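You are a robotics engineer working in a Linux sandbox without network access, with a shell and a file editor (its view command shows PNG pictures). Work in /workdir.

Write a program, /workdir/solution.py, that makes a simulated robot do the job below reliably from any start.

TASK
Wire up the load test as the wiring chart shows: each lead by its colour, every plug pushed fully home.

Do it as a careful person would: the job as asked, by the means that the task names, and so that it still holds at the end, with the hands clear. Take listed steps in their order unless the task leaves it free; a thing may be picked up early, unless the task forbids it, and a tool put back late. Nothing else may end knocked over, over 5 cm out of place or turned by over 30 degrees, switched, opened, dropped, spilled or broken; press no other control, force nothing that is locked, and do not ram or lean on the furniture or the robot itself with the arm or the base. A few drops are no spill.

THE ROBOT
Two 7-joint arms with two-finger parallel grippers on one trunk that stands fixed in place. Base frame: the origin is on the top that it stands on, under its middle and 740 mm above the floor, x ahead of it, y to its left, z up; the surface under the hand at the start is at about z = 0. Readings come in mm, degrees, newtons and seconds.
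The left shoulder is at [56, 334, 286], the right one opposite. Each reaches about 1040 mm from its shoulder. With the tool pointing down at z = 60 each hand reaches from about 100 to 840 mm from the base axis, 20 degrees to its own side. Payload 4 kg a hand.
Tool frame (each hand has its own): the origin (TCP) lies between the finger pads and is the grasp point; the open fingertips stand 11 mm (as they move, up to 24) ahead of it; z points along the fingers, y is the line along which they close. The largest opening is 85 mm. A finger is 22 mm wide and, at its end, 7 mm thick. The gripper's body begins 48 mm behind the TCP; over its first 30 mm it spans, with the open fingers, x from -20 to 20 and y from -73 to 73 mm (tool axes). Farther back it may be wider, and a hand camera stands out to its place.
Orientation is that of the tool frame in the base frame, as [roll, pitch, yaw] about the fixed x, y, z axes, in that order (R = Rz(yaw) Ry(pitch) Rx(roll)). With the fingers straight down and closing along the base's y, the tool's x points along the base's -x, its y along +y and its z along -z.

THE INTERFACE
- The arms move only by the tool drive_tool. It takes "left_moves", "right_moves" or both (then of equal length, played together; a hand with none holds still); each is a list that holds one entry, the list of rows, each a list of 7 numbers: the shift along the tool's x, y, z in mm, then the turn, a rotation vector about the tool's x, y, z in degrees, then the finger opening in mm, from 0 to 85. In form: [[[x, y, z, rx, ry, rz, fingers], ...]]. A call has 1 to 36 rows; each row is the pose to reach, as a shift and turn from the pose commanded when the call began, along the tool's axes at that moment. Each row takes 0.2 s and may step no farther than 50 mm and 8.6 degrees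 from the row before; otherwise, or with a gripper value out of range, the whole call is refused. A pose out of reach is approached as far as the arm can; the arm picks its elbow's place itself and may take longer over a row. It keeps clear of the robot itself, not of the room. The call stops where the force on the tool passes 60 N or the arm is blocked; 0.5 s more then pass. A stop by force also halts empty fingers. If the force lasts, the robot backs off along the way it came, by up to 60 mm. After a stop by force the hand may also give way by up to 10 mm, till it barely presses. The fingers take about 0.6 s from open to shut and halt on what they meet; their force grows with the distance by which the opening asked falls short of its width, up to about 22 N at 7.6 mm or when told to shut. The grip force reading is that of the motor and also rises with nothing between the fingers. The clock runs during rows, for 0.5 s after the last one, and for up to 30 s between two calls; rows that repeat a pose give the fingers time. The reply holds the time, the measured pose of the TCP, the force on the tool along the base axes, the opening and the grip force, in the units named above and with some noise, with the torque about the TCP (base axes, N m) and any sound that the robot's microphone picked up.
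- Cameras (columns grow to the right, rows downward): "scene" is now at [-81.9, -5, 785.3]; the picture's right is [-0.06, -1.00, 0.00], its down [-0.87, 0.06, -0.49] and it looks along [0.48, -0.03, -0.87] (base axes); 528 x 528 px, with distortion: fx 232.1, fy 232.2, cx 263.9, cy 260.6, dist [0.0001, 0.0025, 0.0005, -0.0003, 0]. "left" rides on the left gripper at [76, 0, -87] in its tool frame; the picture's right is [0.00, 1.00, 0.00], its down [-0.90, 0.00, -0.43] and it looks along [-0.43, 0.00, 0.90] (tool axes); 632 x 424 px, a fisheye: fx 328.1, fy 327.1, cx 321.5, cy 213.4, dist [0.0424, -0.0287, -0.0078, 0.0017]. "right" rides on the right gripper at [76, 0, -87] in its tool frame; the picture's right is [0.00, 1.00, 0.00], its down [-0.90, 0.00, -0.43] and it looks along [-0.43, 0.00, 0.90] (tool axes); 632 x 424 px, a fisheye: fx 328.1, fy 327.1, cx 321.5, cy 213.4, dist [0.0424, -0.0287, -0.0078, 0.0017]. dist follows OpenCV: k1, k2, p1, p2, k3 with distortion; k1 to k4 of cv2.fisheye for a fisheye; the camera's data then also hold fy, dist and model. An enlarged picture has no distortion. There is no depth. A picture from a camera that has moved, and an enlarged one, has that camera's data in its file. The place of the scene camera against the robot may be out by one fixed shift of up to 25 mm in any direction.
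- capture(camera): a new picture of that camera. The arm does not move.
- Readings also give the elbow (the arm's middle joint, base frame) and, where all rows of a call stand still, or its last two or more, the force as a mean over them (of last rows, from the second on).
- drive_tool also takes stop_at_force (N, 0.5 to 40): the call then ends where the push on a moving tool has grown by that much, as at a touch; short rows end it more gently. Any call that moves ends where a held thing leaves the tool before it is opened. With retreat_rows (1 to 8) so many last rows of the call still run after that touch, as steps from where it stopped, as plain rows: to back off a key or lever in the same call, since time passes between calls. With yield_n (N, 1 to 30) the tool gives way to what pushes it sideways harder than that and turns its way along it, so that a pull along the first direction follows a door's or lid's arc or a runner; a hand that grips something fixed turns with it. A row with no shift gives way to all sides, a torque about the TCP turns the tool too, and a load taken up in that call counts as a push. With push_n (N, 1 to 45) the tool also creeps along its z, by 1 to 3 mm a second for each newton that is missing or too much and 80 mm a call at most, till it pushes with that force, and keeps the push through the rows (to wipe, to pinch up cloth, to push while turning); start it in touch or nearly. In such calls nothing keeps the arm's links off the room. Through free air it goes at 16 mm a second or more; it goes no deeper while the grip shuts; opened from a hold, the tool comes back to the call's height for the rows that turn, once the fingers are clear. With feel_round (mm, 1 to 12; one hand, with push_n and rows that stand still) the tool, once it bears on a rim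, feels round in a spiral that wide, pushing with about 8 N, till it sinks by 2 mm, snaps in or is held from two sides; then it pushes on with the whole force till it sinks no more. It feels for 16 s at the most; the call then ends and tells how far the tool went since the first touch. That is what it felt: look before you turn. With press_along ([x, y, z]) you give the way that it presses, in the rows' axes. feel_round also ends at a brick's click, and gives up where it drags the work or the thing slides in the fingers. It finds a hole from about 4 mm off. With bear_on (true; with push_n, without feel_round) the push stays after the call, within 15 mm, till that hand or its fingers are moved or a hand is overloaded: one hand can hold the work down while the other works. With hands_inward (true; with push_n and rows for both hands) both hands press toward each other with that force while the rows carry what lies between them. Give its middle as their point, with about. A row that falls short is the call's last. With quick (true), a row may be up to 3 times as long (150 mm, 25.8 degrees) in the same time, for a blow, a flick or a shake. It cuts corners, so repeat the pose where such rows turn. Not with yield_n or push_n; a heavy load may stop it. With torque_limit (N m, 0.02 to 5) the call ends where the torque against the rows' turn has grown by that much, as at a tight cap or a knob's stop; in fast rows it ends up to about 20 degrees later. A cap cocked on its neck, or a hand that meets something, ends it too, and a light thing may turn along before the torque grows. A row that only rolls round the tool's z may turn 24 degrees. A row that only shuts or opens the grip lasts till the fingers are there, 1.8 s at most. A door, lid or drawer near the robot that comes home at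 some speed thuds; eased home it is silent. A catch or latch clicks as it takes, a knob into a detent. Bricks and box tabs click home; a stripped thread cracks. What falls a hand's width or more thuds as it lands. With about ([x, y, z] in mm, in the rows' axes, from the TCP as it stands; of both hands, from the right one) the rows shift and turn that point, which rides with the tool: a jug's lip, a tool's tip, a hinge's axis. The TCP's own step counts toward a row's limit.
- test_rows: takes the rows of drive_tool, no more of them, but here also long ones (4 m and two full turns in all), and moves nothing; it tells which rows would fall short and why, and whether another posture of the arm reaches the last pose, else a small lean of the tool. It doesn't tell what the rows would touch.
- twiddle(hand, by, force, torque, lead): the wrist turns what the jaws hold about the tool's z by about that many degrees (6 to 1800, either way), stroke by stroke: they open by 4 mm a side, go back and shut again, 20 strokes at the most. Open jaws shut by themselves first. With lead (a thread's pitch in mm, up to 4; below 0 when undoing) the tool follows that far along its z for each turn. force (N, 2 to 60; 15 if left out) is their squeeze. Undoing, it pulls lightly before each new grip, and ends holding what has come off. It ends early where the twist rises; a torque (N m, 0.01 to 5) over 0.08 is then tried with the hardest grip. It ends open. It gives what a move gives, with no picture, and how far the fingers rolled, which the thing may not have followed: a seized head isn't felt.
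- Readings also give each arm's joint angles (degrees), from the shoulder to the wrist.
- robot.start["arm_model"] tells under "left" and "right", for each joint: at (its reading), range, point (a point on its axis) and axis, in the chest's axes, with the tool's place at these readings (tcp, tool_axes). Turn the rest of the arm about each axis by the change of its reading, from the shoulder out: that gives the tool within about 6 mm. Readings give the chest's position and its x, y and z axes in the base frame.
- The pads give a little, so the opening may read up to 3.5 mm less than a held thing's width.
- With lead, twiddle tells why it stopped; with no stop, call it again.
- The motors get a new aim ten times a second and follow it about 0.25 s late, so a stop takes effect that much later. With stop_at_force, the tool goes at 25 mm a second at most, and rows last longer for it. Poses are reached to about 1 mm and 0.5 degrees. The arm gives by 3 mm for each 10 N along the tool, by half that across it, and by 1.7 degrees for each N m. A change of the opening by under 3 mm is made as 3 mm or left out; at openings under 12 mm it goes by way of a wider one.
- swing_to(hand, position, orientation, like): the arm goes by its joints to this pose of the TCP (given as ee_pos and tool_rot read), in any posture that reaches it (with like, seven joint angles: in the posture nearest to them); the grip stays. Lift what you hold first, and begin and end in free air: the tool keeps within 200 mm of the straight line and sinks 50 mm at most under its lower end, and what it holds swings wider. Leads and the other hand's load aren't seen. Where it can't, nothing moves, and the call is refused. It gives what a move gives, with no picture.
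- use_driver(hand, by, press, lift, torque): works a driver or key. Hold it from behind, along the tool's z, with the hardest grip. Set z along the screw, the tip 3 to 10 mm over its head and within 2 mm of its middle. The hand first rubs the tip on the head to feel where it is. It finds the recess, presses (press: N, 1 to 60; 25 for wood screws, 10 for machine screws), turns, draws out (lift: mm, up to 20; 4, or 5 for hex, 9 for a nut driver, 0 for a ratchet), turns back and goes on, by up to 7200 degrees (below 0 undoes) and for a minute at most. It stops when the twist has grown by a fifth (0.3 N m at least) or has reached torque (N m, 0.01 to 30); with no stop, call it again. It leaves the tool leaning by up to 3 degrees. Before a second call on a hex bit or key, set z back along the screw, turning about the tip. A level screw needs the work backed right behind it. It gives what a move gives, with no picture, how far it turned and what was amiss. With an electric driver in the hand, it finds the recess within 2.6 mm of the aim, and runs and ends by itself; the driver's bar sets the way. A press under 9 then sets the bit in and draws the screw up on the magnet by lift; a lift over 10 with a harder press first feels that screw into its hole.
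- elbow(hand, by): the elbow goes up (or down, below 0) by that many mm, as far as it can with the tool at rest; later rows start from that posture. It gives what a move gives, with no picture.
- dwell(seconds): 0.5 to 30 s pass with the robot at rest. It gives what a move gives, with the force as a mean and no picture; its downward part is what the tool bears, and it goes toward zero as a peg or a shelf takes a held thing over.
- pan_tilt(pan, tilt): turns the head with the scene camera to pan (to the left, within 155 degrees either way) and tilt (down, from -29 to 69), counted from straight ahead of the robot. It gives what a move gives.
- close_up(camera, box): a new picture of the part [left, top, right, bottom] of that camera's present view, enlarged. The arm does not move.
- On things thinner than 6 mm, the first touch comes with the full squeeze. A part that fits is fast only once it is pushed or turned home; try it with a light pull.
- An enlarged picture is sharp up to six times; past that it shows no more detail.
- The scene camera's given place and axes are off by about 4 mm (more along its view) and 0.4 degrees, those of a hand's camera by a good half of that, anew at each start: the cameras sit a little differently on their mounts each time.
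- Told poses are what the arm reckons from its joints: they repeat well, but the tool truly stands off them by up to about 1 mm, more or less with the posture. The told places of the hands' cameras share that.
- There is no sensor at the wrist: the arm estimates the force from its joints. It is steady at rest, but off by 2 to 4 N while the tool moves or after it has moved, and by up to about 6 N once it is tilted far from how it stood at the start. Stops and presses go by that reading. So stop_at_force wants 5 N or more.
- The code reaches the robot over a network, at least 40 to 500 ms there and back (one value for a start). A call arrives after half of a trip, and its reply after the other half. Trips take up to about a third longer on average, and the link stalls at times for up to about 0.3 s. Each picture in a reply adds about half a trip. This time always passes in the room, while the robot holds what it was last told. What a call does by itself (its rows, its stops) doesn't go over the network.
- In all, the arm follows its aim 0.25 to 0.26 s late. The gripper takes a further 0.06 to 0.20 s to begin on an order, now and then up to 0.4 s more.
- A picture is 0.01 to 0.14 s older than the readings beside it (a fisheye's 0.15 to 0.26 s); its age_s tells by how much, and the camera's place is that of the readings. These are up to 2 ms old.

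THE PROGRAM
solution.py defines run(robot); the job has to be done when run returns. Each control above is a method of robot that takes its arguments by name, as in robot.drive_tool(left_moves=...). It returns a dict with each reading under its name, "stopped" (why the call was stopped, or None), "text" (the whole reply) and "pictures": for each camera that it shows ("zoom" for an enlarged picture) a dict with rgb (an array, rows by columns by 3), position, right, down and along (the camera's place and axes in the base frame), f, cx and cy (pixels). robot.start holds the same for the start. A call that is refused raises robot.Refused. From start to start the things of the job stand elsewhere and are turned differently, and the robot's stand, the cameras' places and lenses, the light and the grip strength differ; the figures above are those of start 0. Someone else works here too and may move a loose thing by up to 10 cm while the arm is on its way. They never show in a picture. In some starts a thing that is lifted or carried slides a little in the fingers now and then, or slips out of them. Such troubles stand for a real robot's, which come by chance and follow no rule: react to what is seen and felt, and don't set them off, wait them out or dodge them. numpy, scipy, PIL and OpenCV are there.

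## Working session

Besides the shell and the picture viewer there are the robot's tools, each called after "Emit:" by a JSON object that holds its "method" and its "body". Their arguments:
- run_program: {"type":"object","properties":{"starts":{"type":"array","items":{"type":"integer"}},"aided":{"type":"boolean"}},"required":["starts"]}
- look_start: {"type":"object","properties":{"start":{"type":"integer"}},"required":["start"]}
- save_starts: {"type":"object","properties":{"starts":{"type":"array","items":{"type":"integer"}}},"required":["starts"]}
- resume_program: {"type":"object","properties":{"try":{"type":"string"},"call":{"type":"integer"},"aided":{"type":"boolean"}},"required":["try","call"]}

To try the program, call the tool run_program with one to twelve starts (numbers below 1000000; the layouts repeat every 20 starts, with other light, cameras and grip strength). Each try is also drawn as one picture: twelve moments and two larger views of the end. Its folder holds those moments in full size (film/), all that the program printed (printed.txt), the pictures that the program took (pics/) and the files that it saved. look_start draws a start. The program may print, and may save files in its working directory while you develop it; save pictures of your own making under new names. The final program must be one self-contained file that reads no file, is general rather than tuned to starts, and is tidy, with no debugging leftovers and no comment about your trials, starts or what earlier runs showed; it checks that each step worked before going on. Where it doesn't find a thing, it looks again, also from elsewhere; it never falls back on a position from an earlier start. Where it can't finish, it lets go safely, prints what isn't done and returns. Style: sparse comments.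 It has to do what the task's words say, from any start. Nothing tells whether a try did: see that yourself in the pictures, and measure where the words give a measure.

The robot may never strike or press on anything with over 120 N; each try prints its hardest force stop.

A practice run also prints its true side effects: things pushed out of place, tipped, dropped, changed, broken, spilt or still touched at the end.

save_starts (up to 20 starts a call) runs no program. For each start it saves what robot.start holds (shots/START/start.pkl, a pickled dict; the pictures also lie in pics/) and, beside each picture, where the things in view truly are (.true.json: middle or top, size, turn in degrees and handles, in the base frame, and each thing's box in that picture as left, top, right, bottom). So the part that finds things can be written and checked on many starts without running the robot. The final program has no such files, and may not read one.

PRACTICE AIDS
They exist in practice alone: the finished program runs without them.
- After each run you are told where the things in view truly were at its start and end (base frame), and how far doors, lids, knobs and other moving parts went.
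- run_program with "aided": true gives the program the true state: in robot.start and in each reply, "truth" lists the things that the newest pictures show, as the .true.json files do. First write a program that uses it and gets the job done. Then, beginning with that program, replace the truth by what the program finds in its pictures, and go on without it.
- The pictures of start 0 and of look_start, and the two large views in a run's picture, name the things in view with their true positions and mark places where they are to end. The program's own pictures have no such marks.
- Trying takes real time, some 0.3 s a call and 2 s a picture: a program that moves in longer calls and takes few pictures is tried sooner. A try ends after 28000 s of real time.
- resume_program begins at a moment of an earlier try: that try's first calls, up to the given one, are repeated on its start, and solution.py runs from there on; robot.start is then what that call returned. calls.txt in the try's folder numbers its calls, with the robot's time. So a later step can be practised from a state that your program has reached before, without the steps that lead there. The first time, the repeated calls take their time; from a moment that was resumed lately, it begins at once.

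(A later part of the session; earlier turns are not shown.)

```bash
cd /workdir; sed -n 520,960p dev/sol.py
```

```text
        here = self.pose()
        if here[2] < 190:
            lifted = raised(here, 50)
            across = self.side * here[1] < -150  # straight up from there, the elbow would meet the other arm
            self.glide(lifted, np.r_[270, -140 * self.side, 230, here[3:]] if across else above(lifted, 200))
        rest = pose_at((420, 395 * self.side, 492), 25 * self.side, 30)
        self.parked = self.swing(rest)
        if not self.parked:
            self.glide(np.r_[290, 0, 330, self.pose()[3:]])
            self.parked = self.swing(rest) or self.glide(rest)

    def look(self, points):
        here = self.pose()
        axes = attitude(*here[3:])
        right, down, along = self.lens_axes @ axes.T
        lens = dict(self.picture, position=here[:3] + axes @ self.lens_at, right=right, down=down, along=along)
        return self.cell.close_up(self.name, View(lens, axes @ self.lens_offset), points, axes @ self.lens_offset)

    def calibrate(self):
        """Measures how the camera sits on its mount, by the hand's own fingers."""
        self.fingers(85, 85)
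        for turn in ((0, 0, 0), (20, -25, 0), (-30, -15, 0)):
            if any(turn):
                self.glide(self.pose() + np.r_[0, 0, 0, turn])
            here = self.pose()
            axes, gap = attitude(*here[3:]), self.reading("finger_gap")
            view = self.look(here[:3] + box(np.zeros(3), 14, 52, 16) @ axes.T)
            offset = finger_offset(view, here, gap, 20)
            view.position += axes @ np.nan_to_num(offset)
            rest = finger_offset(view, here, gap, 9)
            note("lens", self.name, offset, rest)  #dbg
            if np.linalg.norm(offset) < 13 and np.linalg.norm(rest) < .8:
                self.lens_offset = offset + rest
                break
        self.fingers(30)


def box(middle, *half):
    return middle + np.array(list(product((-1, 1), repeat=3))) * half


# ---------------------------------------------------------------- choosing a grip

class Grip(namedtuple("Grip", "skew tilt back clear")):
    """How the hand stands to a plug: turned, tilted, set back, and how high its tips stay."""

    @property
    def opening(self):
        return 23 + .35 * abs(self.skew)

    @property
    def cost(self):
        return 1.5 * (self.skew / 35) ** 2 + (self.tilt - 11) / 25 + .8 * (self.clear > 3) + .5 * (self.back > 5)

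    def pose(self, plug):
        heading = plug.heading + self.skew
        axes = attitude(heading, self.tilt)
        tip = plug.at - self.back * flat(heading) + axes[:, 2] * (self.clear + 11 * axes[2, 0] - SIDE) / axes[2, 2]
        return pose_at(tip + FINGERTIP * axes[:, 2], heading, self.tilt)

    def points(self):
        """Points on the hand's outside, and on the area that its tips sweep, in the axes of a plug at the origin."""
        half, levels = self.opening / 2, np.arange(0, 131, 10.)
        steps = (0, 12, 50, 72, 100, 130)
        deep = np.interp(levels, steps, (11, 11, 16, 20, 20, 40))
        wide = np.interp(levels, steps, (half + 7, half + 15, half + 38, 60 + half / 4, 64 + half / 4, 45))
        shell = [(i * d, j * w, z) for z, d, w in zip(levels, deep, wide) for i in (-1, 0, 1) for j in (-1, 1)]
        shell += product((-98, -76, -54), (-24, 0, 24), (95,))
        across = np.linspace(7.5, half + 8, 6)
        tips = list(product(np.linspace(-11, 11, 9), np.r_[across, -across], (0,)))
        way = np.vstack([np.array(shell) + lift * Z for lift in (0, 30, 70)])
        pose = self.pose(Plug(None, SIDE * Z, 0, 0))
        return [pose[:3] + (points - FINGERTIP * Z) @ attitude(*pose[3:]).T for points in (way, np.array(tips))]


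GRIPS = [Grip(*g) for g in product(range(-40, 41, 10), (11, 17, 24), (2.5, 6), (.5, 4.2))]
SHELLS, TIPS = (np.array(points) for points in zip(*(grip.points() for grip in GRIPS)))
PINCH = Grip(0, 0, 0, 0)  # only for moving a lead about


class Ground:
    """How high things stand on the table: those not to be touched, and the leads."""

    def __init__(self, table, cell, plugs):
        self.table, self.fixed = table, {cell.chart[socket] for socket in cell.done}
        x, y = table.places[..., 0], table.places[..., 1]
        hard = np.where((np.hypot(x, y) < 55) | (x < 75) & (abs(y) < 30), 125., 0)
        hard[(np.hypot(x, y) < 28) | (np.hypot(x - SHOULDER[0], abs(y) - SHOULDER[1]) < 50)] = 300
        for each in UNITS:
            hard = np.where(cell.footprint(each, table.places), np.maximum(hard, each.height), hard)
        soft = np.zeros(x.shape, np.float32)
        for colour, image in table.maps.items():
            points = table.places[image > .5]
            height = np.full(len(points), 3.8)
            for socket in cell.plugged(colour):
                away = np.linalg.norm(points - cell.sockets[socket], axis=1)
                height = np.maximum(height, 42 * ramp(away, 150, 50))
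            points += (cell.eye.position - points) * ((height - SIDE) / cell.eye.position[2])[:, None]
            cells = np.clip(np.rint(points[:, :2] - table.low).astype(int), 0, np.array(x.shape) - 1)
            np.maximum.at(soft, tuple(cells.T), height)
        for plug in plugs:
            soft[distance_to(table.places, *(plug.at + np.outer((BODY, TIP), flat(plug.heading)))) < 2.5] = 8
        for socket in cell.done:
            hard[np.linalg.norm(table.places - cell.sockets[socket] * (1, 1, 0) + 18 * X, axis=-1) < 19] += 44
        self.soft, self.bulky = soft, table.bulky()
        self.hard = [cv2.dilate(np.float32(hard), disc(margin)) for margin in (3, 9)]
        self.room = cv2.distanceTransform(np.uint8((soft == 0) & (hard == 0)), cv2.DIST_L2, 3)

    def hindrance(self, plug, shells, tips):
        """For each way of setting the hand about this plug, how much else it would meet."""
        under = self.table.under
        local = (self.table.places - plug.at) @ attitude(plug.heading)
        own = (abs(local[..., 0] - 2) < 32) & (abs(local[..., 1]) < 8.5)
        soft = np.where(own, 0, np.maximum(self.soft, 13 * self.bulky))
        shells, tips = (plug.at * (1, 1, 0) + points @ attitude(plug.heading).T for points in (shells, tips))
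        hit, near = ((under(hard, shells) > shells[..., 2]).any(-1) for hard in self.hard)
        pressed = np.clip(under(soft, tips) - tips[..., 2], 0, 6).sum(-1)
        brushed = (under(soft, shells) > shells[..., 2] + 2).sum(-1)
        covered = self.crossed(plug, COLOURS, -BODY, BODY)
        return np.where(hit, np.inf, near + 6 * covered + np.minimum(pressed / 6, 8) + .3 * brushed)

    def grips(self, plug):
        """The grips that keep clear of the units, as (cost, grip)."""
        return [(grip.cost + cost, grip) for grip, cost in zip(GRIPS, self.hindrance(plug, SHELLS, TIPS)) if cost < 99]

    def pinching(self, point, heading, colour):
        """The hindrance to an upright hand that pinches a lead at this point."""
        return self.hindrance(Plug(colour, point * (1, 1, 0) + SIDE * Z, heading, 0), *PINCH.points())

    def crossed(self, plug, colours, back, front):
        """Whether another cord runs across this part of the plug's axis."""
        strip = grid(plug.at, flat(plug.heading), np.arange(back, front), flat(plug.heading + 90), np.arange(-3, 4))
        others = [self.table.maps[colour] for colour in colours if colour != plug.colour]
        return sum((self.table.under(image, strip) > .5).sum() for image in others) > 11

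    def fenced(self, a, b, colour):
        """Whether the cord of another lead that is plugged in runs between two places."""
        line = np.linspace(a, b, 200)
        return any(self.table.under(self.table.maps[other], line).max() > .5 for other in self.fixed - {colour})

    def way_out(self, side, plug, grip, runs):
        """The last of these runs by which the held plug can be slid over the table."""
        shell = np.vstack([grip.points()[0], box((15, 0, 8), 15, 6, 0)])
        shell = plug.at * (1, 1, 0) + shell @ attitude(plug.heading).T

        def free(run):
            shift = run * flat(plug.heading) + SKIM * Z
            return ((self.table.under(self.hard[0], shell + shift) <= shell[:, 2] + SKIM).all()
                    and ease(side, moved(grip.pose(plug), shift)) >= 0)

        return [0, *takewhile(free, runs)][-1]

    def cord(self, colour):
        """Places where this lead's cord lies flat and straight, and its heading at each."""
        image = self.table.maps[colour]
        _, labels, stats, _ = cv2.connectedComponentsWithStats(cv2.dilate(np.uint8(image > .4), disc(5)))
        long = np.hypot(stats[:, 2], stats[:, 3])[labels] > 130
        near_bulk = cv2.dilate(np.uint8(self.bulky), disc(12)) > 0
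        points = self.table.places[(image > .6) & long & (self.soft < 5) & ~near_bulk][::7]
        headings = np.arange(0, 180, 10.)
        lines = points[:, None, None] + np.multiply.outer(np.arange(-16, 17, 2), flat(headings))
        along = self.table.under(image, lines).mean(1)
        straight = along.max(1) > .7
        return points[straight], headings[along.argmax(1)][straight]


# ---------------------------------------------------------------- the job

# A held plug's middle in the hand's axes, the tilt that makes it level, and its turn about the pin.
Hold = namedtuple("Hold", "at tilt spin", defaults=[0])
Plan = namedtuple("Plan", "cost arm plug grip socket roll slides landing")
Step = namedtuple("Step", "cost do")
STAND_OFF, HANG, SLIDE, SKIM = 55, 520, 90, 5
RIM = 12.5  # a plug that stops this far short of home stands on the socket's rim
PATIENCE = 30


def by_mast(points):
    """How far these places are within the zone where the foot of the head's mast leaves a hand no room."""
    return .8 * np.maximum(85 - np.hypot(points[..., 0] - 75, points[..., 1]), 0)


def hold_of(pose, plug):
    return Hold((plug.at - pose[:3]) @ attitude(*pose[3:]), pose[4])


def carrying(hold, middle, heading, roll=0):
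    """The hand's pose that puts the held plug's middle there, level."""
    return pose_at(middle - attitude(heading, hold.tilt, roll) @ hold.at, heading, hold.tilt, roll)


def held(pose, hold):
    return pose[:3] + attitude(*pose[3:]) @ hold.at


def leaning(hold, tilt):
    """The hold with another tilt and the pin's tip in the same place."""
    return Hold(hold.at + TIP * (attitude(0, -hold.tilt) - attitude(0, -tilt))[:, 0], tilt, hold.spin)


def lying_hold(view, pose, hold, colour):
    """Where a gripped plug lies, by its front edge; None if there is none, or another cord is caught with it."""
    axes, level = attitude(*pose[3:]), attitude(0, -hold.tilt)
    along, across, up = (axes @ level).T
    front = held(pose, hold) + (BODY - .4) * along + (SIDE - .4) * up
    ahead, white = np.arange(-20, 20, .25), white_of(view.rgb[:len(view.rgb) // 3])
    rgb = np.maximum(view.sample(grid(front, along, ahead, across, np.r_[-4.5:-2.4:.5, 2.5:4.6:.5])), 0) / white
    table = max(rgb.mean((1, 2)).max(), 1)
    own, log = likeness(rgb, colour, 1.3 * table, .1).mean(1), np.log(rgb + .04)

    def edge(k):
        contrast = np.linalg.norm(log[k + 1:k + 6].mean(0) - log[k - 5:k].mean(0), axis=-1).mean()
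        return min(contrast, 1) * own[k - 24:k].mean() * (1 - .7 * own[k:k + 8].mean()) + .05 * contrast

    best = max(range(24, len(ahead) - 8), key=edge)
    top = grid(front + ahead[best] * along, along, np.arange(-28, -2, .5), across, np.arange(-6, 6, .5))
    sides = np.r_[-18:-7:.5, 7.5:18.1:.5]
    fingers = grid(pose[:3] - 11 * axes[:, 0], axes[:, 2], np.arange(-12, 30, .5), across, sides)
    on_top, on_fingers = (foreign(view.sample(places) / white, colour, TINTS) for places in (top, fingers))
    caught = max(on_top, 2 * on_fingers)
    note("lying", ahead[best], caught, edge(best))  #dbg
    return hold._replace(at=hold.at + ahead[best] * level[:, 0]) if edge(best) > .25 and caught < .08 else None


def carried_hold(view, pose, hold, colour):
    """Where a carried plug sits and how it is pitched, by its outline against the table; or None."""
    axes, level = attitude(*pose[3:]), attitude(0, -hold.tilt)
    rgb = view.rgb / white_of(view.rgb[:len(view.rgb) // 3])
    aside = 18.1 if hold.spin else 15.7
    pads = silhouette(view, [pose[:3] + box((0, y, 0), 11, 10, FINGERTIP) @ axes.T for y in (-aside, aside)]) > 0
    like = likeness(rgb, "black") * ~pads
    if colour == "black":
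        evidence = np.float32(np.where(pads, 0, 3 * like - 2))
    else:
        like = np.maximum(like, likeness(rgb, colour))
        evidence = np.float32(np.where(pads, 1.5 * like - .5, 3 * like - 2))

    def changed(change):
        return Hold(hold.at + level @ (change[0], 0, change[1]), hold.tilt + change[2], hold.spin)

    def place(change):
        return held(pose, changed(change)), axes @ attitude(0, -changed(change).tilt) @ attitude(0, 0, hold.spin)

    starts = [np.array([.63 * k, .78 * k, pitch]) for k in range(-8, 9) for pitch in range(-24, 25, 6)]
    start = max(starts, key=lambda change: evidence[outline(view, *place(change)) > 0].sum())
    change, cover = fit_outline(view, evidence, place, (1.5, 1.5, 3), start, (.8, .8, 6))
    note("hold", change, cover)  #dbg
    return changed(change) if cover > .3 else None


class Cell:
    def __init__(self, robot):
        self.robot, self.state = robot, robot.start
        self.arms = [Arm(self, "left"), Arm(self, "right")]
        self.shift = np.zeros(3)
        self.eye = self.sockets = self.surveyed = self.row = self.tops = self.chart = self.ground = None
        self.done = set()
        self.setbacks, self.tries = [], Counter()
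        self.snapped = False

    def call(self, name, **arguments):
        self.state = {**self.state, **getattr(self.robot, name)(**arguments)}
        self.snapped |= "snap" in self.state["text"]
        return self.state

    def close_up(self, camera, view, points, shift):
        pixels = view.project(points)
        size = np.array(view.rgb.shape[1::-1])
        half = min(np.ptp(pixels, axis=0).max(), size.min() - 2) / 2
        middle = np.clip((pixels.min(0) + pixels.max(0)) / 2, half, size - half)
        reply = self.call("close_up", camera=camera, box=[int(v) for v in np.r_[middle - half, middle + half]])
        return View(reply["pictures"]["zoom"], shift)

    def overview(self):
        for arm in self.arms:
            arm.park()
        return [self.close_up("scene", self.eye, box((215, y, 20), 215, 240, 20), self.shift) for y in (210, -230)]

    def plugged(self, colour):
        return [socket for socket in self.done if self.chart[socket] == colour]

    def wanting(self, colour):
        return [socket for socket, each in enumerate(self.chart) if each == colour and socket not in self.done]

    def partner(self, socket):
        return next(other for other, each in enumerate(self.chart) if each == self.chart[socket] and other != socket)

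    def unfinished(self):
        return [colour for colour in COLOURS if self.wanting(colour)]

    def facing(self, socket):
        """The heading on which a plug goes into this socket."""
        across = self.sockets[socket & ~1] - self.sockets[socket | 1]
        return -np.degrees(np.arctan2(across[0], across[1]))

    def footprint(self, each, points, margin=0):
        local = (points - self.sockets[list(each.sockets)].mean(0)) @ attitude(self.facing(each.sockets[0]))
        return (local[..., 0] > -margin) & (abs(local[..., 1]) < each.width / 2 + margin)

    # ---- getting to know the bench

    def find_sockets(self):
        for tilt, back in ((62, 45), (54, 70), (68, 25)):
            self.call("pan_tilt", pan=0, tilt=tilt)
            self.eye = View(self.call("capture", camera="scene")["pictures"]["scene"], self.shift)
            pairs = find_pairs(self.overview(), np.arange(240, 460, 25.))[:5]
            note("pairs", np.array(pairs)[:, :, :2].reshape(-1, 4))  #dbg
            if len(pairs) == 5:
                self.sockets = np.vstack(sorted(pairs, key=lambda pair: -pair[0, 1]))
                if self.survey(back):
                    return True
        return False

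    def survey(self, back):
        """Measures the sockets with the hands' cameras, and from that where the scene camera really is."""
        seen = {}
        for arm, group in zip(self.arms, (self.sockets[:6], self.sockets[4:])):
            middle = group.mean(0)
            arm.reach(pose_at((middle[0] - back, middle[1], 230), 0, 10))
            view = arm.look(box(middle, 10, np.ptp(group[:, 1]) / 2 + 45, 20))
            arm.park()
            for pair in find_pairs([view], middle[0] + np.arange(-72, 61, 12.)):
                gaps = np.linalg.norm(self.sockets[::2] - pair[0], axis=1)
                if gaps.min() < 50:
                    seen.setdefault(gaps.argmin(), pair)
        if len(seen) < 5:
            return False
        rays = unit(self.sockets - self.eye.position)
        across = np.eye(3) - rays[:, :, None] * rays[:, None]
        self.sockets = np.vstack([seen[k] for k in range(5)])
        eye = np.linalg.lstsq(np.vstack(across), (across @ self.sockets[..., None]).ravel(), rcond=None)[0]
        note("residual", np.linalg.norm(across @ (self.sockets - eye)[..., None], axis=1).max())  #dbg
        if np.linalg.norm(across @ (self.sockets - eye)[..., None], axis=1).max() > 8:
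            return False
        self.shift = self.shift + eye - self.eye.position
        self.eye.position = eye
        self.surveyed, self.row = self.sockets.copy(), np.percentile(self.sockets[:, 0], 80)
        note("sockets", self.shift, len(seen), self.sockets[:, :2].ravel())  #dbg
        return True

    def find_chart(self):
        middle = self.sockets.mean(0) * (1, 1, 0)
        for half in (250, 330, 200):
            view = self.close_up("scene", self.eye, box(middle + (170, 0, 190), 50, half, 110), self.shift)
            self.chart = read_chart(view, middle)
            if self.chart:
                return True
        return False

    def top_views(self):
        """For each unit a point on its top, and a function that gives the view from above about that point."""
        def top(origin, width, turn=0., margin=0):
            rows, columns = (np.arange(-half - margin, half + margin) for half in (48, width // 2 - 3))
            return cv2.blur(view.sample(grid(origin, flat(turn), rows, flat(turn + 90), columns)), (3, 3))

        view = self.close_up("scene", self.eye, box(self.surveyed.mean(0) + (45, 0, 60), 60, 380, 0), self.shift)
        origins = [self.surveyed[list(each.sockets)].mean(0) + (45, 0, each.height - SOCKET_Z) for each in UNITS]
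        return [(origin, partial(top, origin, each.width)) for origin, each in zip(origins, UNITS)]

    def follow_units(self):
        """Finds each unit again by the look of its top, and moves its sockets along."""
        views, margin = self.top_views(), 100
        self.tops = self.tops or [top() for _, top in views]
        for each, known, (origin, top) in zip(UNITS, self.tops, views):
            matches = []
            for turn in sorted(np.arange(-25., 26), key=abs):
                scores = cv2.matchTemplate(top(turn, margin), known, cv2.TM_CCOEFF_NORMED)
                _, score, _, (column, row) = cv2.minMaxLoc(scores)
                matches.append((score, turn, row - margin, column - margin))
                if score > .99 or abs(turn) > 2 + abs(max(matches)[1]) and max(matches)[0] > .9:
                    break
            score, turn, *shift = max(matches)
            if turn or any(shift) or score < .9: note("unit", each.name, score, turn, shift)  #dbg
            if score > .6:
                local = self.surveyed[list(each.sockets)] - origin + (*shift, 0)
                self.sockets[list(each.sockets)] = origin + local @ attitude(turn).T

    def stands_in(self, views, white, socket):
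        """Whether a plug of the right colour is seen in this socket."""
        along, across, _ = attitude(self.facing(socket)).T
        parts = (grid(self.sockets[socket] + SIDE * Z, along, np.arange(-25, -7), across, np.arange(-4, 5)),
                 grid(self.sockets[socket] + 2 * Z, along, np.arange(-36, -28), across, np.arange(-2, 3)))
        like = min(likeness(np.max([view.sample(part) for view in views], 0) / white, self.chart[socket]).mean()
                   for part in parts)
        if (like > .4) != (socket in self.done) or .25 < like < .6: note("check", socket, like)  #dbg
        return like > .4

    def inspect(self, socket):
        """The same, seen from close by and from the side."""
        middle = self.sockets[socket]
        arm = self.arms[int(middle[1] < 0)]
        if not arm.reach(pose_at(middle + (25, -100 * arm.side, 175), 0, 0)):
            return socket in self.done
        view = arm.look(box(middle - 35 * X, 45, 45, 0))
        arm.park()
        note("inspect", socket)  #dbg
        return self.stands_in([view], white_of(view.rgb[:len(view.rgb) // 2]), socket)

    def table_in(self, views, low, high):
        table = Table(views, low, high)
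        table.blank(np.any([self.footprint(each, table.places, 3) for each in UNITS], 0))
        table.blank(np.linalg.norm(table.places, axis=-1) < 55)
        return table

    def loose_plugs(self, table):
        plugs = []
        for colour in self.unfinished():
            ends = [table.views[0].slide(self.sockets[socket] - BODY * X, Z, SIDE) for socket in self.plugged(colour)]
            loose = [plug for plug in table.plugs(colour)[:6] if plug.at[0] < self.row
                     and all(np.linalg.norm(plug.at - end) > 22 for end in ends) and table.on_cord(plug)]
            plugs += loose[:2 - len(ends)]
        note("plugs", [(p.colour[:3], p.at[:2], p.heading, p.score) for p in plugs])  #dbg
        snapshot(table, plugs)  #dbg
        return plugs

    def search(self, known):
        """Plugs that the hands' cameras see from above and the head's camera doesn't."""
        note("search")  #dbg
        plugs = list(known)
        for arm in self.arms:
            for middle in ((215, 100 * arm.side), (215, 330 * arm.side)):
                if arm.swing(pose_at((250, middle[1], 290), 0, 0)):
                    view = arm.look(box(np.r_[middle, 0], 165, 165, 0))
                    for plug in self.loose_plugs(self.table_in([view], np.subtract(middle, 175), np.add(middle, 175))):
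                        if all(np.linalg.norm(plug.at - other.at) > 20 for other in plugs):
                            plugs.append(plug)
            arm.park()
        return plugs

    # ---- planning

    def entry(self, hold, socket, roll, out, lift=0):
        """The pose that has the held plug lined up, its middle so far out from the socket."""
        heading = self.facing(socket)
        return carrying(hold, self.sockets[socket] - out * flat(heading) + lift * Z, heading, roll)

    def showing(self, hold, socket, roll):
        """The pose before the socket in which the hand's camera has only the table behind the held plug."""
        return self.entry(hold._replace(tilt=5), socket, roll, STAND_OFF + 10, -4)

    def roll_for(self, arm, hold, socket):
```

```bash
cd /workdir; sed -n 960,1500p dev/sol.py
```

```text
    def roll_for(self, arm, hold, socket):
        """How far the hand has to lean sideways to serve this socket; None if it can't."""
        for roll in (0, 10, -10, 20, -20, 28, -28):
            poses = [self.entry(hold, socket, roll, out) for out in (BODY - 10, STAND_OFF)]
            if ease(arm.side, poses + [self.showing(hold, socket, roll)]) > 3:
                return roll
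        return None

    def route(self, plan, grasp, hold):
        """The way up from a grasp, and on to the socket. The plug is first slid out from under any cord across
        it. With a landing place, the whole lead is lifted clear of the others and its free end set down there."""
        def lean(y):
            return plan.arm.side * np.clip(plan.arm.side * y / 6.5 - 8, -20, 25)

        up = [moved(grasp, SKIM * Z + run * flat(plan.plug.heading)) for run in plan.slides]
        up.append(above(raised([grasp, *up][-1], 45), 90))
        ready = self.showing(hold, plan.socket, plan.roll)
        on = [above(moved(ready, -10 * X), 125), ready]
        if plan.landing is None:
            return up, on
        y = plan.landing[1]
        down = carrying(hold, plan.landing + (75, 0, 400), 0, lean(y) if plan.arm.side * y > 50 else 0)
        return up + [pose_at((260, y / 2, HANG), 0, 26, lean(y / 2))], [down, above((down + ready) / 2, 310)] + on

    def landing(self, ground, socket):
        """A clear place for a lead's free end, with the cord drawn nearly straight from the socket."""
        other = self.partner(socket)
        inward = np.sign(self.sockets[other, 1] - self.sockets[socket, 1])
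        angle, reach = np.array(list(product(range(-50, 71, 4), range(280, 391, 10)))).T
        places = self.sockets[socket] * (1, 1, 0) + reach[:, None] * flat(180. - inward * angle)
        merit = np.minimum(ground.table.under(ground.room, places), 60) - .15 * abs(reach - 370) - .3 * abs(angle - 35)
        merit -= .4 * np.maximum(abs(places[:, 1] - self.sockets[other, 1]) - 280, 0)
        merit -= by_mast(np.linspace(places, self.sockets[socket], 20)).max(0)
        merit[(places[:, 0] < 65) | (abs(places[:, 1]) > 260)] -= 200
        return places[merit.argmax()], merit.max()

    def plan_with(self, ground, arm, plug, grip, socket, roll, landing):
        """The plan for one grip and one sense of turning, with what it costs beyond the grip; or None."""
        cost, slides, ahead = abs(roll) / 30 + max(abs(plug.heading + grip.skew) - 170, 0) / 100, [], 0
        if ground.crossed(plug, ground.fixed, -50, BODY):
            ahead = ground.way_out(arm.side, plug, grip, range(10, SLIDE + 1, 10))
            cost, slides = cost + 1 + (SLIDE - ahead) / 15, [0, ahead]
        if ground.crossed(plug, COLOURS, BODY - 2, TIP + 8 + ahead):
            cost, slides = cost + .5, [0, ahead, ground.way_out(arm.side, plug, grip, range(ahead, ahead - 25, -8))]
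        inward = np.sign(self.sockets[socket, 1] - self.sockets[self.partner(socket), 1])
        if landing is None and not -90 < inward * plug.heading < 270:
            cost += 2.5  # this way round twists the cord
        plan, grasp = Plan(cost, arm, plug, grip, socket, roll, slides, landing), grip.pose(plug)
        up, on = self.route(plan, grasp, hold_of(grasp, plug))
        return plan if ease(arm.side, between([grasp, *up, *on], 60, 15)) > 0 else None

    def workable(self, ground, arm, plug, grips, socket, landing):
        """The cheapest grip with which this arm can take the plug all the way into the socket."""
        tried = set()
        for cost, grip in grips:
            if grip[:2] in tried:
                continue
            tried.add(grip[:2])
            grasp = grip.pose(plug)
            if ease(arm.side, [grasp, above(raised(grasp, 70), 190)]) < 0:
                continue
            roll = self.roll_for(arm, hold_of(grasp, plug), socket)
            if roll is None:
                continue
            senses = (plug._replace(heading=wrap(grasp[3]) + turn - grip.skew) for turn in (0, 360 * arm.side))
            plans = [self.plan_with(ground, arm, each, grip, socket, roll, landing) for each in senses]
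            plan = min(filter(None, plans), key=lambda plan: plan.cost, default=None)
            if plan:
                return plan._replace(cost=plan.cost + cost)
        return None

    def failed_grips(self, plug):
        return [grip for other, grip in self.setbacks
                if other.colour == plug.colour and np.linalg.norm(other.at - plug.at) < 25 and grip is not PINCH]

    def plans_for(self, ground, plug):
        """Ways to take a plug into a socket, with grips that failed on it put last."""
        failed, plans = self.failed_grips(plug), []
        grips = sorted((cost + sum(1.5 + .7 * (abs(grip.skew - f.skew) < 15) + .7 * (grip.tilt == f.tilt)
                                   for f in failed), grip) for cost, grip in ground.grips(plug))
        for arm, socket in product(self.arms, self.wanting(plug.colour)):
            landing = None if self.plugged(plug.colour) else self.landing(ground, socket)[0]
            plans.append(self.workable(ground, arm, plug, grips, socket, landing))
        return [plan for plan in plans if plan]

    def buries(self, colour, plug):
        """How surely this lead, once both its plugs are in, will hang across that plug."""
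        ends = self.sockets[[socket for socket, each in enumerate(self.chart) if each == colour]]
        half, along = (ends[0] - ends[1]) / 2, np.linspace(.02, np.pi - .02, 90)[:, None]
        sag = 230 - .72 * np.linalg.norm(half)
        loop = ends.mean(0) + half * np.cos(along) - X * (35 + sag * np.sin(along) ** .6)
        reach = plug.at + np.outer((-35, 10), flat(plug.heading))
        return ramp(distance_to(loop * (1, 1, 0) + SIDE * Z, *reach).min(), 40, 15)

    def regrets(self, plans):
        """For each lead, how much harder the others become if it goes first and not the best one."""
        colours = self.unfinished()
        risks = [(plan, {colour: self.buries(colour, plan.plug) for colour in colours}) for plan in plans]

        def effort(colour, before):
            return min([6] + [plan.cost + 4 * max((risk[other] for other in before), default=0)
                              for plan, risk in risks if plan.plug.colour == colour])

        totals = {order: sum(effort(colour, order[:k]) for k, colour in enumerate(order))
                  for order in permutations(colours)}
        return {colour: min(total for order, total in totals.items() if order[0] == colour) - min(totals.values())
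                for colour in colours}

    def steps_for(self, ground, plugs):
        """Ways to get on. A lead that is begun goes first, then those near the units, while they are free."""
        plans, steps = [plan for plug in plugs for plan in self.plans_for(ground, plug)], []
        for colour, regret in self.regrets(plans).items():
            own = [plan for plan in plans if plan.plug.colour == colour]
            begun = bool(self.plugged(colour))
            delay = -8 if begun else regret
            note("regret", colour, delay, [p.cost for p in own])  #dbg
            for plan in own:
                urge = 0 if begun else (self.row - plan.plug.at[0]) / 45 - self.landing(ground, plan.socket)[1] / 40
                steps.append(Step(plan.cost + delay + urge, partial(self.connect, plan)))
            if all(plan.cost > 3 for plan in own):
                ends = [plug for plug in plugs if plug.colour == colour]
                for step in filter(None, (find(ground, colour, ends) for find in (self.sweep_for, self.haul_for))):
                    steps.append(Step(step.cost + 2 * self.tries[colour] - 8 * begun, step.do))
        return steps

    def sweep_for(self, ground, colour, plugs):
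        """A stroke of the fingertips over the table that draws a plug away from the units by its cord."""
        points, headings = ground.cord(colour)
        points = points[(abs(headings - 90) < 45) & (abs(self.row - points[:, 0] - 62) < 38)]
        away = [np.linalg.norm(points - plug.at, axis=1) for plug in plugs if plug.at[0] > self.row - 80]
        if not away:
            return None
        merit = -abs(np.min(away, axis=0) - 42 - 15 * self.tries[colour]) - .1 * points[:, 0]
        for point in points[np.argsort(-merit)][:100:2]:
            corner = Hold(np.array([-11, 0, -FINGERTIP]), 30)
            start = carrying(corner, np.array([min(point[0] + 10, self.row - 21.5), point[1], 0]), 0)
            end = moved(start, -85 * X)
            path = between([above(moved(start, -16 * X), 190), start, end, above(end, 190)], 20, 10)
            arm = max(self.arms, key=lambda arm: ease(arm.side, path))
            fingers = path[:, None, :3] + box((0, 0, 5), 0, 24, FINGERTIP + 5) @ attitude(*start[3:]).T
            if ease(arm.side, path) > 0 and (ground.table.under(ground.hard[0], fingers) <= fingers[..., 2] + 1).all():
                return Step(-2, partial(self.sweep, arm, colour, start, end))
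        return None

    def stretches(self, ground, colour, plugs):
        """Places to pinch a lead as (cost, length of the end beyond, place, hand's turn to it), best first."""
        points, headings = ground.cord(colour)
        origin = [*self.sockets[self.plugged(colour)], np.array([self.row - 150, 0, SIDE])][0]
        spots = [(len(self.failed_grips(plug)) / 2, 0, plug) for plug in plugs]
        for point, heading in list(zip(points, headings))[::len(points) // 40 + 1]:
            end = min((plug.at - point for plug in plugs), key=np.linalg.norm, default=130 * unit(point - origin))
            off = abs(np.linalg.norm(end) - 48) if plugs else 350 - np.linalg.norm(point - origin)
            snag = bool(plugs) and ground.fenced(point, point + end, colour)
            spot = Plug(colour, point, heading + 180 * (end @ flat(heading) < 0), 0)
            spots.append((off / 50 + 3 * snag, np.linalg.norm(end), spot))
        found = []
        for (cost, length, spot), turn in product(spots, (0, 180)):
            cost += 2 * sum(np.linalg.norm(other.at - spot.at) < 20 for other, grip in self.setbacks if grip is PINCH)
            found.append((cost + ground.pinching(spot.at, spot.heading + turn, colour), length, spot, turn))
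        return sorted((each for each in found if each[0] < 9), key=lambda each: each[0])

    def lays(self, ground, spot, length):
        """Ways to lay the end beyond a spot in the open, as (cord lacking, pose over its place, last pose)."""
        x, y = np.array(list(product(range(-190, -99, 10), range(-220, 221, 10)))).T
        places = np.c_[self.row + x, y, np.full(len(x), 38)]
        merit = (np.minimum(ground.table.under(ground.room, places), 50) - np.linalg.norm(places - spot.at, axis=1) / 30
                 - abs(y - self.sockets[self.wanting(spot.colour), 1].mean() / 2) / 8)
        found = []
        for heading in (0, 45, -45, 90, -90):
            ends = places - .8 * length * flat(heading)
            headroom = np.full(len(places), min(length + 70, 200))
            for anchor in self.sockets[self.plugged(spot.colour)]:
                tether = max(np.linalg.norm(spot.at - anchor), LEAD - 1.6 * length) - 60
                slack = tether ** 2 - np.linalg.norm([places - anchor, ends - anchor], axis=-1).max(0) ** 2
                headroom = np.minimum(headroom, 60 + np.sign(slack) * np.sqrt(abs(slack)))
            short = np.maximum(60 - headroom, 0)
            score = (merit + headroom / 4 - 3 * short - abs(heading) / 4 - 2 * np.maximum(90 - ends[:, 0], 0)
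                     - by_mast(places - 80 * flat(heading)))
            best = score.argmax()
            over, last = (pose_at(each[best], heading, 0) for each in (places, ends))
            found.append((-score[best], short[best], above(over, max(headroom[best], 60)), last))
        return [lay[1:] for lay in sorted(found, key=lambda lay: lay[0]) if lay[1] < 80]

    def haul_for(self, ground, colour, plugs):
        """A way to lift a lead by a plug or a free stretch of its cord, and lay that end in the open."""
        for cost, length, spot, turn in self.stretches(ground, colour, plugs)[:16]:
            for (short, *lay), sense, arm in product(self.lays(ground, spot, length), (0, -360), self.arms):
                twist = np.array([0, 0, 0, turn + sense, 0, 0])
                grasp, (over, last) = PINCH.pose(spot._replace(heading=wrap(spot.heading))) + twist, lay + twist
                way = [raised(grasp, 25), above((3 * grasp + last) / 4, .7 * over[2]), over, last]
                if (ease(arm.side, between([above(grasp, 190), grasp, *way, above(last, 200)], 60, 15)) > 0
                        and ground.pinching(last[:3], last[3], colour) < 99):
                    return Step(cost + 4 + short / 40, partial(self.haul, arm, spot, grasp, way))
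        return None

    def next_step(self):
        """Checks the bench as it is now and returns what to do next, or None."""
        views = self.overview()
        self.follow_units()
        table = self.table_in(views, (-30, -520), (int(self.row) + 40, 480))
        for socket in range(len(self.chart)):
            seen = self.stands_in(views, table.white, socket)
            if seen != (socket in self.done):
                if not self.inspect(socket):
                    self.done.discard(socket)
                elif seen and self.tries[socket] < 3:
                    return partial(self.press_again, socket)
        for each in UNITS:
            out = max(self.row - self.sockets[list(each.sockets), 0].min(), 1.5 * abs(self.facing(each.sockets[0])))
            if out > (18 if self.done.issuperset(each.sockets) else 6) and self.tries[each.name] < 3:
                return partial(self.seat, each)
        plugs = self.loose_plugs(table)
        self.ground = ground = Ground(table, self, plugs)
        for looked_again in (False, True):
            steps = self.steps_for(ground, plugs)
            note("steps", [(s.do.func.__name__, s.cost) for s in sorted(steps, key=lambda s: s.cost)[:4]])  #dbg
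            best = min(steps, key=lambda step: step.cost, default=Step(0, None)).do
            missing = len(self.chart) - len(self.done) - len(plugs)
            if looked_again or not missing or best and best.func != self.haul:
                return best
            plugs = self.search(plugs)

    # ---- doing

    def pick(self, plan):
        """Takes the plug and returns how it lies in the hand, or None."""
        arm, grip, plug = plan.arm, plan.grip, plan.plug
        lookout = raised(grip.pose(plug), 70)
        arm.opening = grip.opening
        plug = arm.reach(above(lookout, 190)) and arm.glide(lookout) and self.look_closely(arm, plug)
        if not plug:
            return None
        grasp = grip.pose(plug)
        arm.glide(raised(grasp, 25))
        if not arm.glide(grasp, step=5, stop_at_force=10) and arm.pose()[2] > grasp[2] + 3:
            note("blocked", arm.pose()[2] - grasp[2])  #dbg
            return None
        for _ in range(3):
            arm.fingers(0)
            if abs(grip.skew) > 15 or arm.reading("finger_gap") > 12.4:
                arm.fingers(max(arm.reading("finger_gap"), 12) + 6, 0)
            note("gripped", arm.pose() - grasp, arm.reading("finger_gap"))  #dbg
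            if not (11 < arm.reading("finger_gap") < 12.7 or arm.on_edge()):
                return None
            hold = hold_of(arm.pose(), plug._replace(at=np.r_[plug.at[:2], SIDE + 2.3 * arm.on_edge()]))
            hold = Hold(hold.at * (1, 0, 1), hold.tilt, 45 * arm.on_edge())
            hold = self.look_at_hold(arm, hold, plug.colour, lying_hold)
            if hold is None:
                return None
            if .5 < hold.at[0] < 10:
                return hold
            plug = plug._replace(at=held(arm.pose(), hold))
            arm.fingers(arm.reading("finger_gap") + 6)
            arm.glide(moved(arm.pose(), (hold.at[0] - np.clip(hold.at[0], 3, 5)) * flat(grasp[3])))
        return None

    def look_closely(self, arm, expected):
        view = arm.look(box(expected.at, 45, 45, 0))
        table = Table([view], expected.at[:2] - 55, expected.at[:2] + 55)
        near = [plug for plug in table.plugs(expected.colour)
                if np.linalg.norm(plug.at - expected.at) < 16 and abs(wrap(plug.heading - expected.heading)) < 25]
        if not near:
            note("not seen", table.plugs(expected.colour))  #dbg
            return None
        at, heading = near[0].at, expected.heading + wrap(near[0].heading - expected.heading)
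        scale = view.picture["f"] / np.linalg.norm(at - view.position)
        evidence = solid(view.rgb / table.white, expected.colour, 1, scale)
        change, cover = fit_outline(view, evidence, lambda c: (at + c * (1, 1, 0), attitude(heading + c[2])),
                                    (1.5, 1.5, 4))
        plug = expected._replace(at=at + change * (1, 1, 0), heading=heading + change[2])
        hidden = foreign(view.rgb[outline(view, plug.at, attitude(plug.heading)) > 0] / table.white, plug.colour)
        note("closely", plug.at - expected.at, plug.heading - expected.heading, cover)  #dbg
        if hidden > .03: note("hidden", hidden)  #dbg
        overlay(view, plug.at, attitude(plug.heading))  #dbg
        return plug if cover > .55 and hidden < .037 * (1 + len(self.failed_grips(expected))) else None

    def look_at_hold(self, arm, hold, colour, measure):
        pose = arm.pose()
        axes = attitude(*pose[3:]) @ attitude(0, -hold.tilt)
        view = arm.look(held(pose, hold) + box(np.zeros(3), 32, 14, 10) @ axes.T)
        keep(dict(pose=pose, picture=view.picture, position=view.position, hold=tuple(hold), colour=colour, lying=measure is lying_hold))  #dbg
        seen = measure(view, pose, hold, colour)  #dbg
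        overlay(view, held(pose, seen or hold), attitude(*pose[3:]) @ attitude(0, -(seen or hold).tilt))  #dbg
        return seen  #dbg
        return measure(view, pose, hold, colour)

    def look_at_socket(self, arm, socket):
        """The socket's middle as this hand's camera has it, or None."""
        view = arm.look(box(self.sockets[socket], 1, 26, 26))
        step = .25
        span = np.arange(-24, 24, step)
        places = grid(self.sockets[socket], Z, span, flat(self.facing(socket) + 90), span)
        metal = np.log(np.maximum(view.sample(places).min(-1), 0) + 10)
        rim = [ring_match(metal, step, [(2.7, 3.2, 1), (*band, -1)]) for band in ((-1, 2.1), (3.9, 5.5))]
        score = np.minimum(*rim) + .5 * ring_scores(view, places, step)[socket % 2]
        score[np.linalg.norm(places - self.sockets[socket], axis=-1) > 13] = -1
        best = np.unravel_index(score.argmax(), score.shape)
        note("ring", socket, places[best] - self.sockets[socket], score[best])  #dbg
        height = SOCKET_Z + np.clip(places[best][2] - SOCKET_Z, -1.5, 1.5)
        return view.slide(places[best], Z, height) if score[best] > .35 else None

    def push_home(self, plan, hold):
        """Lines the plug up by eye and pushes it in. Returns whether it snapped, and its hold if it stayed out."""
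        arm, socket = plan.arm, plan.socket
        heading = self.facing(socket)
        way = flat(heading)

        def short():
            return (hole - held(arm.pose(), hold)) @ way - BODY

        for attempt in range(3):
            if attempt:
                arm.glide(self.showing(hold, socket, plan.roll), step=10)
            seen = arm.holding() and self.look_at_hold(arm, hold, plan.plug.colour, carried_hold)
            if not (seen and -1 < seen.tilt < 36 and -4 < seen.at[0] < 13):
                break
            hold = leaning(seen, max(seen.tilt, 7))  # keeps the gripper's body off the unit
            arm.glide(self.entry(hold._replace(tilt=17), socket, plan.roll, STAND_OFF, 2), step=10)
            hole = self.look_at_socket(arm, socket)
            if hole is None:
                break
            for out in (TIP + 11, TIP + 8):
                arm.glide(carrying(hold, hole - out * way, heading, plan.roll), step=10)
            self.snapped = False
            arm.press(32 * way, 11)
            note("pushed", 11, self.snapped, short())  #dbg
            if RIM - 3 < short() <= RIM:
                arm.press(32 * way, 18)
                note("pushed", 18, self.snapped, short())  #dbg
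            if short() > RIM - 3 and not self.snapped:
                arm.bear(way, 9, feel_round=5 + attempt)
                note("felt", short())  #dbg
            stuck = short()
            if self.snapped or stuck < RIM and self.drive_in(arm, hole, way, 24 + 5 * attempt):
                return True, None
            if not arm.glide(moved(arm.pose(), (min(short(), 16) - 30) * way), step=5, stop_at_force=12):
                note("tight", short())  #dbg
                return False, None
            if stuck >= RIM:
                # The camera tells least about depth; the touch on the rim makes up for it.
                sight = unit(hold.at - arm.lens_at)
                error = np.clip(stuck - TIP + BODY, -6, 6) / (sight @ attitude(0, -hold.tilt)[:, 0])
                hold = hold._replace(at=hold.at + error * sight)
        return False, hold

    def drive_in(self, arm, hole, way, force):
        """Pushes a plug that is in its socket, and tells whether it snapped home. A stiff one is rocked."""
        arm.press((force + 10) * way, force)
        note("pushed", force, self.snapped, (hole - arm.pose()[:3]) @ way - 25)  #dbg
        if arm.holding() and not self.snapped:
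            phase = np.linspace(0, 4 * np.pi, 21)[1:, None]
            rocking = np.sin(phase / 4) * (4 * np.sin(phase) * np.cross(Z, way) + 2 * np.cos(phase) * Z)
            arm.bear(way, force + 4, rocking, hole)
            arm.bear(way, 4)
            note("pushed", force + 4, self.snapped, (hole - arm.pose()[:3]) @ way - 25)  #dbg
        return self.snapped

    def set_down(self, arm, hold):
        """Lays a plug that is still in the hand on a clear spot of the table, away from the units."""
        here = arm.pose()
        near = np.array([self.row - 120, np.clip(here[1], -230, 230), SIDE + 3])
        spots = grid(near, X, np.arange(-50, 21, 10.), Y, np.arange(-50, 51, 10.)).reshape(-1, 3)
        room = np.min([self.ground.table.under(self.ground.room, spots + k * flat(here[3])) for k in (-25, 0, 25)], 0)
        merit = np.minimum(room, 25) - np.linalg.norm(spots - near, axis=1) / 6
        down = carrying(hold, spots[merit.argmax()], here[3])
        arm.glide(above(here, 60), above(down, max(here[2] - 50, 60)), above(down, 50), step=20)
        arm.glide(down, step=5, stop_at_force=8)

    def connect(self, plan):
        arm, home = plan.arm, False
        note("PLAN", arm.name, plan.plug, plan.grip, plan.socket, plan.roll, plan.landing, "slide", "/".join(map(str, plan.slides[1:])) or 0, plan.cost)  #dbg
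        hold = self.pick(plan)
        if hold:
            up, on = self.route(plan, arm.pose(), hold)
            if arm.glide(*up, step=20, stop_at_force=12) and arm.glide(*on, step=20):
                home, hold = self.push_home(plan, hold)
            else: note("hooked", arm.pose(), self.state["stopped"])  #dbg
            if hold and arm.holding():
                self.set_down(arm, hold)
        if home:
            self.done.add(plan.socket)
        else:
            note("FAILED")  #dbg
            self.setbacks.append((plan.plug, plan.grip))
        arm.let_go()

    def press_again(self, socket):
        """Pushes home a plug that stands in its socket without having been heard to snap in."""
        note("AGAIN", socket)  #dbg
        self.tries[socket] += 1
        plug = Plug(None, np.zeros(3), 0., 0)
        hold, way = hold_of(Grip(0, 11, 2.5, .5).pose(plug), plug), flat(self.facing(socket))
        for arm in self.arms:
            roll = self.roll_for(arm, hold, socket)
            if roll is not None:
                break
        grasp = self.entry(hold, socket, roll or 0, BODY + 5)
        arm.opening, self.snapped = 24, False
        if (arm.reach(raised(grasp, 150)) and arm.glide(raised(grasp, 30))
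                and arm.glide(grasp, step=5, stop_at_force=10)):
            arm.fingers(0)
            if arm.holding() and (self.drive_in(arm, self.sockets[socket], way, 32) or arm.holding()):
                self.done.add(socket)
        arm.let_go()

    def seat(self, each):
        """Eases a unit that stands out of the row back to the rail, which then takes the push of the plugs."""
        note("SEAT", each.name, self.sockets[list(each.sockets), 0], self.facing(each.sockets[0]))  #dbg
        self.tries[each.name] += 1
        face = self.sockets[list(each.sockets)].mean(0)
        ways = []
        for arm, tilt, roll in product(self.arms, (30, 22, 15), (0, 15, -15)):
            start = carrying(Hold(11 * X - FINGERTIP * Z, tilt), np.array([face[0] - 18, face[1], 56]), 0, roll)
            path = [above(moved(start, -15 * X), 210), moved(start, 25 * Z), start]
            ways.append((min(ease(arm.side, between([path[0], *path], 40, 10)), 15) - abs(roll) / 5, arm, path))
        _, arm, path = max(ways, key=lambda way: way[0])
        if arm.reach(path[0]):
            arm.fingers(0)
            if arm.glide(*path[1:], step=20, stop_at_force=10):
                arm.press((self.row - face[0] + 58) * X, 40)
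                arm.glide(moved(arm.pose(), (-20, 0, 25)))
        arm.let_go()

    def sweep(self, arm, colour, start, end):
        note("SWEEP", arm.name, colour, start, end[0])  #dbg
        self.tries[colour] += 1
        arm.opening = 8
        near = moved(start, (-16, 0, 28))
        if arm.reach(above(near, 190)) and arm.glide(near):
            arm.glide(moved(start, (-1, 0, 10)), start, step=5, stop_at_force=8)
            arm.glide(end, step=5, stop_at_force=9)
            arm.glide(moved(arm.pose(), (8, 0, 40)))
        arm.let_go()

    def haul(self, arm, spot, grasp, way):
        note("HAUL", arm.name, spot.colour, grasp, way[-1])  #dbg
        self.tries[spot.colour] += 1
        self.setbacks.append((spot, PINCH))
        arm.opening = PINCH.opening
        if arm.reach(above(grasp, 190)) and arm.glide(way[0]):
            arm.glide(grasp, step=5, stop_at_force=8)
            arm.fingers(0)
            note("pinched", arm.pose()[2], arm.reading("finger_gap"))  #dbg
            caught = arm.holding() or .5 < arm.reading("finger_gap") < 4.3
            if caught and not arm.glide(*way, step=20, stop_at_force=12):
                note("hooked", arm.pose(), self.state["stopped"])  #dbg
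                arm.glide(np.r_[arm.pose()[:2], way[-1][2], arm.pose()[3:]], step=10, stop_at_force=10)
        arm.let_go()

    def prepare(self):
        for arm in self.arms:
            here = arm.pose()
            arm.glide(np.r_[min(here[0], 420), here[1], 420, here[3:]])
            arm.park()
            arm.calibrate()
        if not self.find_sockets():
            return "the sockets were not found, so nothing is wired"
        return None if self.find_chart() else "the chart could not be read, so nothing is wired"

    def wire(self):
        for turn in range(len(self.chart) + PATIENCE, -1, -1):
            checkpoint(self)  #dbg
            try:
                step = self.next_step()
                if not step or not turn:
                    break
                step()
            except self.robot.Refused as why:
                print(f"A move was refused: {why}")
                self.withdraw()
        return "; ".join(f"the {self.chart[socket]} lead is not in the {each.name}"
                         for each in UNITS for socket in each.sockets if socket not in self.done)

    def withdraw(self):
        """Lowers what a hand still holds, and takes both hands away."""
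        for arm in self.arms:
            with suppress(self.robot.Refused):
                if arm.holding():
                    self.set_down(arm, Hold((SIDE - FINGERTIP) * Z, 11))
                arm.let_go()


def run(robot):
    cell = Cell(robot)
    try:
        left = cell.prepare() or cell.wire()
    except robot.Refused as why:
        cell.withdraw()
        left = f"nothing is wired, as a move was refused ({why})"
    print(f"Not done: {left}." if left else "All ten plugs are home.")
```

```bash
cd /workdir; ls runs/027_start189 runs/027_start189/pics | head -30; sed -n 1,3p runs/027_start189/calls.txt; grep -n "" runs/027_start189/calls.txt | sed -n 125,215p | cut -c1-200
```

```text
runs/027_start189:
calls.txt
film
film.png
pics
printed.txt
solution.py

runs/027_start189/pics:
000_left.json
000_left.png
000_right.json
000_right.png
000_scene.json
000_scene.png
005_zoom.json
005_zoom.png
011_zoom.json
011_zoom.png
015_scene.json
015_scene.png
018_zoom.json
018_zoom.png
019_zoom.json
019_zoom.png
022_zoom.json
022_zoom.png
027_zoom.json
027_zoom.png
030_zoom.json
1 1.4 s drive_tool
2 4.2 s swing_to
3 6.0 s drive_tool
125:125 355.2 s drive_tool
126:126 357.3 s drive_tool
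127:127 360.9 s swing_to
128:128 361.1 s close_up
129:129 361.3 s close_up
130:130 361.5 s close_up
131:131 383.5 s swing_to
132:132 385.4 s drive_tool
133:133 387.2 s drive_tool
134:134 388.9 s drive_tool
135:135 391.3 s drive_tool
136:136 392.8 s drive_tool
137:137 394.1 s drive_tool
138:138 396.1 s drive_tool
139:139 406.8 s swing_to
140:140 406.9 s close_up
141:141 407.1 s close_up
142:142 407.4 s close_up
143:143 423.9 s swing_to
144:144 425.4 s drive_tool
145:145 425.5 s close_up
146:146 427.2 s drive_tool
147:147 429.0 s drive_tool
148:148 430.1 s drive_tool
149:149 432.1 s drive_tool
150:150 436.8 s swing_to
151:151 437.0 s close_up
152:152 437.2 s close_up
153:153 437.4 s close_up
154:154 460.1 s swing_to
155:155 461.9 s drive_tool
156:156 463.8 s drive_tool
157:157 465.0 s drive_tool
158:158 470.3 s drive_tool
159:159 474.4 s drive_tool
160:160 475.7 s drive_tool
161:161 477.7 s drive_tool
162:162 491.2 s swing_to
163:163 491.3 s close_up
164:164 491.5 s close_up
165:165 491.8 s close_up
166:166 501.0 s swing_to
167:167 502.4 s drive_tool
168:168 508.9 s drive_tool
169:169 514.0 s drive_tool
170:170 515.1 s drive_tool
171:171 516.5 s drive_tool
172:172 518.1 s drive_tool
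173:173 523.1 s swing_to
174:174 523.3 s close_up
175:175 523.5 s close_up
176:176 523.7 s close_up
177:177 537.7 s swing_to
178:178 539.4 s drive_tool
179:179 539.5 s close_up
180:180 541.4 s drive_tool
181:181 543.6 s drive_tool
182:182 544.9 s drive_tool
183:183 546.9 s drive_tool
184:184 551.6 s swing_to
185:185 551.7 s close_up
186:186 552.0 s close_up
187:187 552.2 s close_up
188:188 566.9 s swing_to
189:189 568.3 s drive_tool
190:190 568.5 s close_up
191:191 570.3 s drive_tool
192:192 572.1 s drive_tool
193:193 573.5 s drive_tool
194:194 575.4 s drive_tool
195:195 575.5 s close_up
196:196 580.3 s drive_tool
197:197 583.6 s drive_tool
198:198 583.7 s close_up
199:199 585.6 s drive_tool
200:200 585.8 s close_up
201:201 587.2 s drive_tool
202:202 588.3 s drive_tool
203:203 592.1 s drive_tool
204:204 595.6 s drive_tool
205:205 597.1 s drive_tool
206:206 599.4 s drive_tool
207:207 603.7 s swing_to
208:208 603.9 s close_up
209:209 604.1 s close_up
210:210 604.4 s close_up
211:211 618.5 s swing_to
212:212 619.9 s drive_tool
213:213 620.1 s close_up
214:214 621.7 s drive_tool
215:215 623.5 s drive_tool
```

```bash
cd /workdir; cat dev/launcher.py; ls dev; cat dev/ov.py
```

```text
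import sys; sys.path.insert(0,'/workdir/dev')
import dbg
def run(robot): dbg.auto(robot)
__pycache__
brief.py
build.py
cat.py
dbg.py
ed.py
exp1.py
exp2.py
exp3.py
exp4.py
exp5.py
final_v7.py
launcher.py
lint.py
load.py
m0.png
m1.png
m2.png
m3.png
mk1.py
mont.py
ov.py
sol.py
sol_v1.py
sol_v2.py
sol_v3.py
sol_v4.py
sol_v5.py
sol_v6.py
sol_v7.py
t1.py
t10.py
t11.py
t12.py
t13.py
t14.py
t15.py
t16.py
t17.py
t18.py
t19.py
t2.py
t20.py
t21.py
t22.py
t23.py
t24.py
t25.py
t26.py
t27.py
t28.py
t29.py
t3.py
t4.py
t5.py
t6.py
t7.py
t8.py
t9.py
util.py
v.png
w.png
# overview strips of an unlogged run: ov.py run out [first last] 
import sys,glob,json,cv2,numpy as np
run=glob.glob('runs/*'+sys.argv[1])[-1]
z=sorted(glob.glob(run+'/pics/*zoom.png')); zz=[f for f in z if json.load(open(f[:-3]+'json'))['position'][2]>700]
trip=[zz[i:i+3] for i in range(len(zz)%3,len(zz),3)]
a,b=(int(sys.argv[3]),int(sys.argv[4])) if len(sys.argv)>3 else (0,99)
ims=[]
for k,t in list(enumerate(trip))[a:b]:
    im=cv2.imread(t[2]); h=im.shape[0]; im=cv2.resize(im[int(h*.38):],(620,384),interpolation=cv2.INTER_AREA); cv2.putText(im,'%d %s'%(k,t[2][-12:-9]),(4,16),0,.6,(255,0,255),2); ims.append(im)
while len(ims)%3: ims.append(ims[0]*0)
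cv2.imwrite(sys.argv[2],np.vstack([np.hstack(ims[i:i+3]) for i in range(0,len(ims),3)])); print(len(trip))
```

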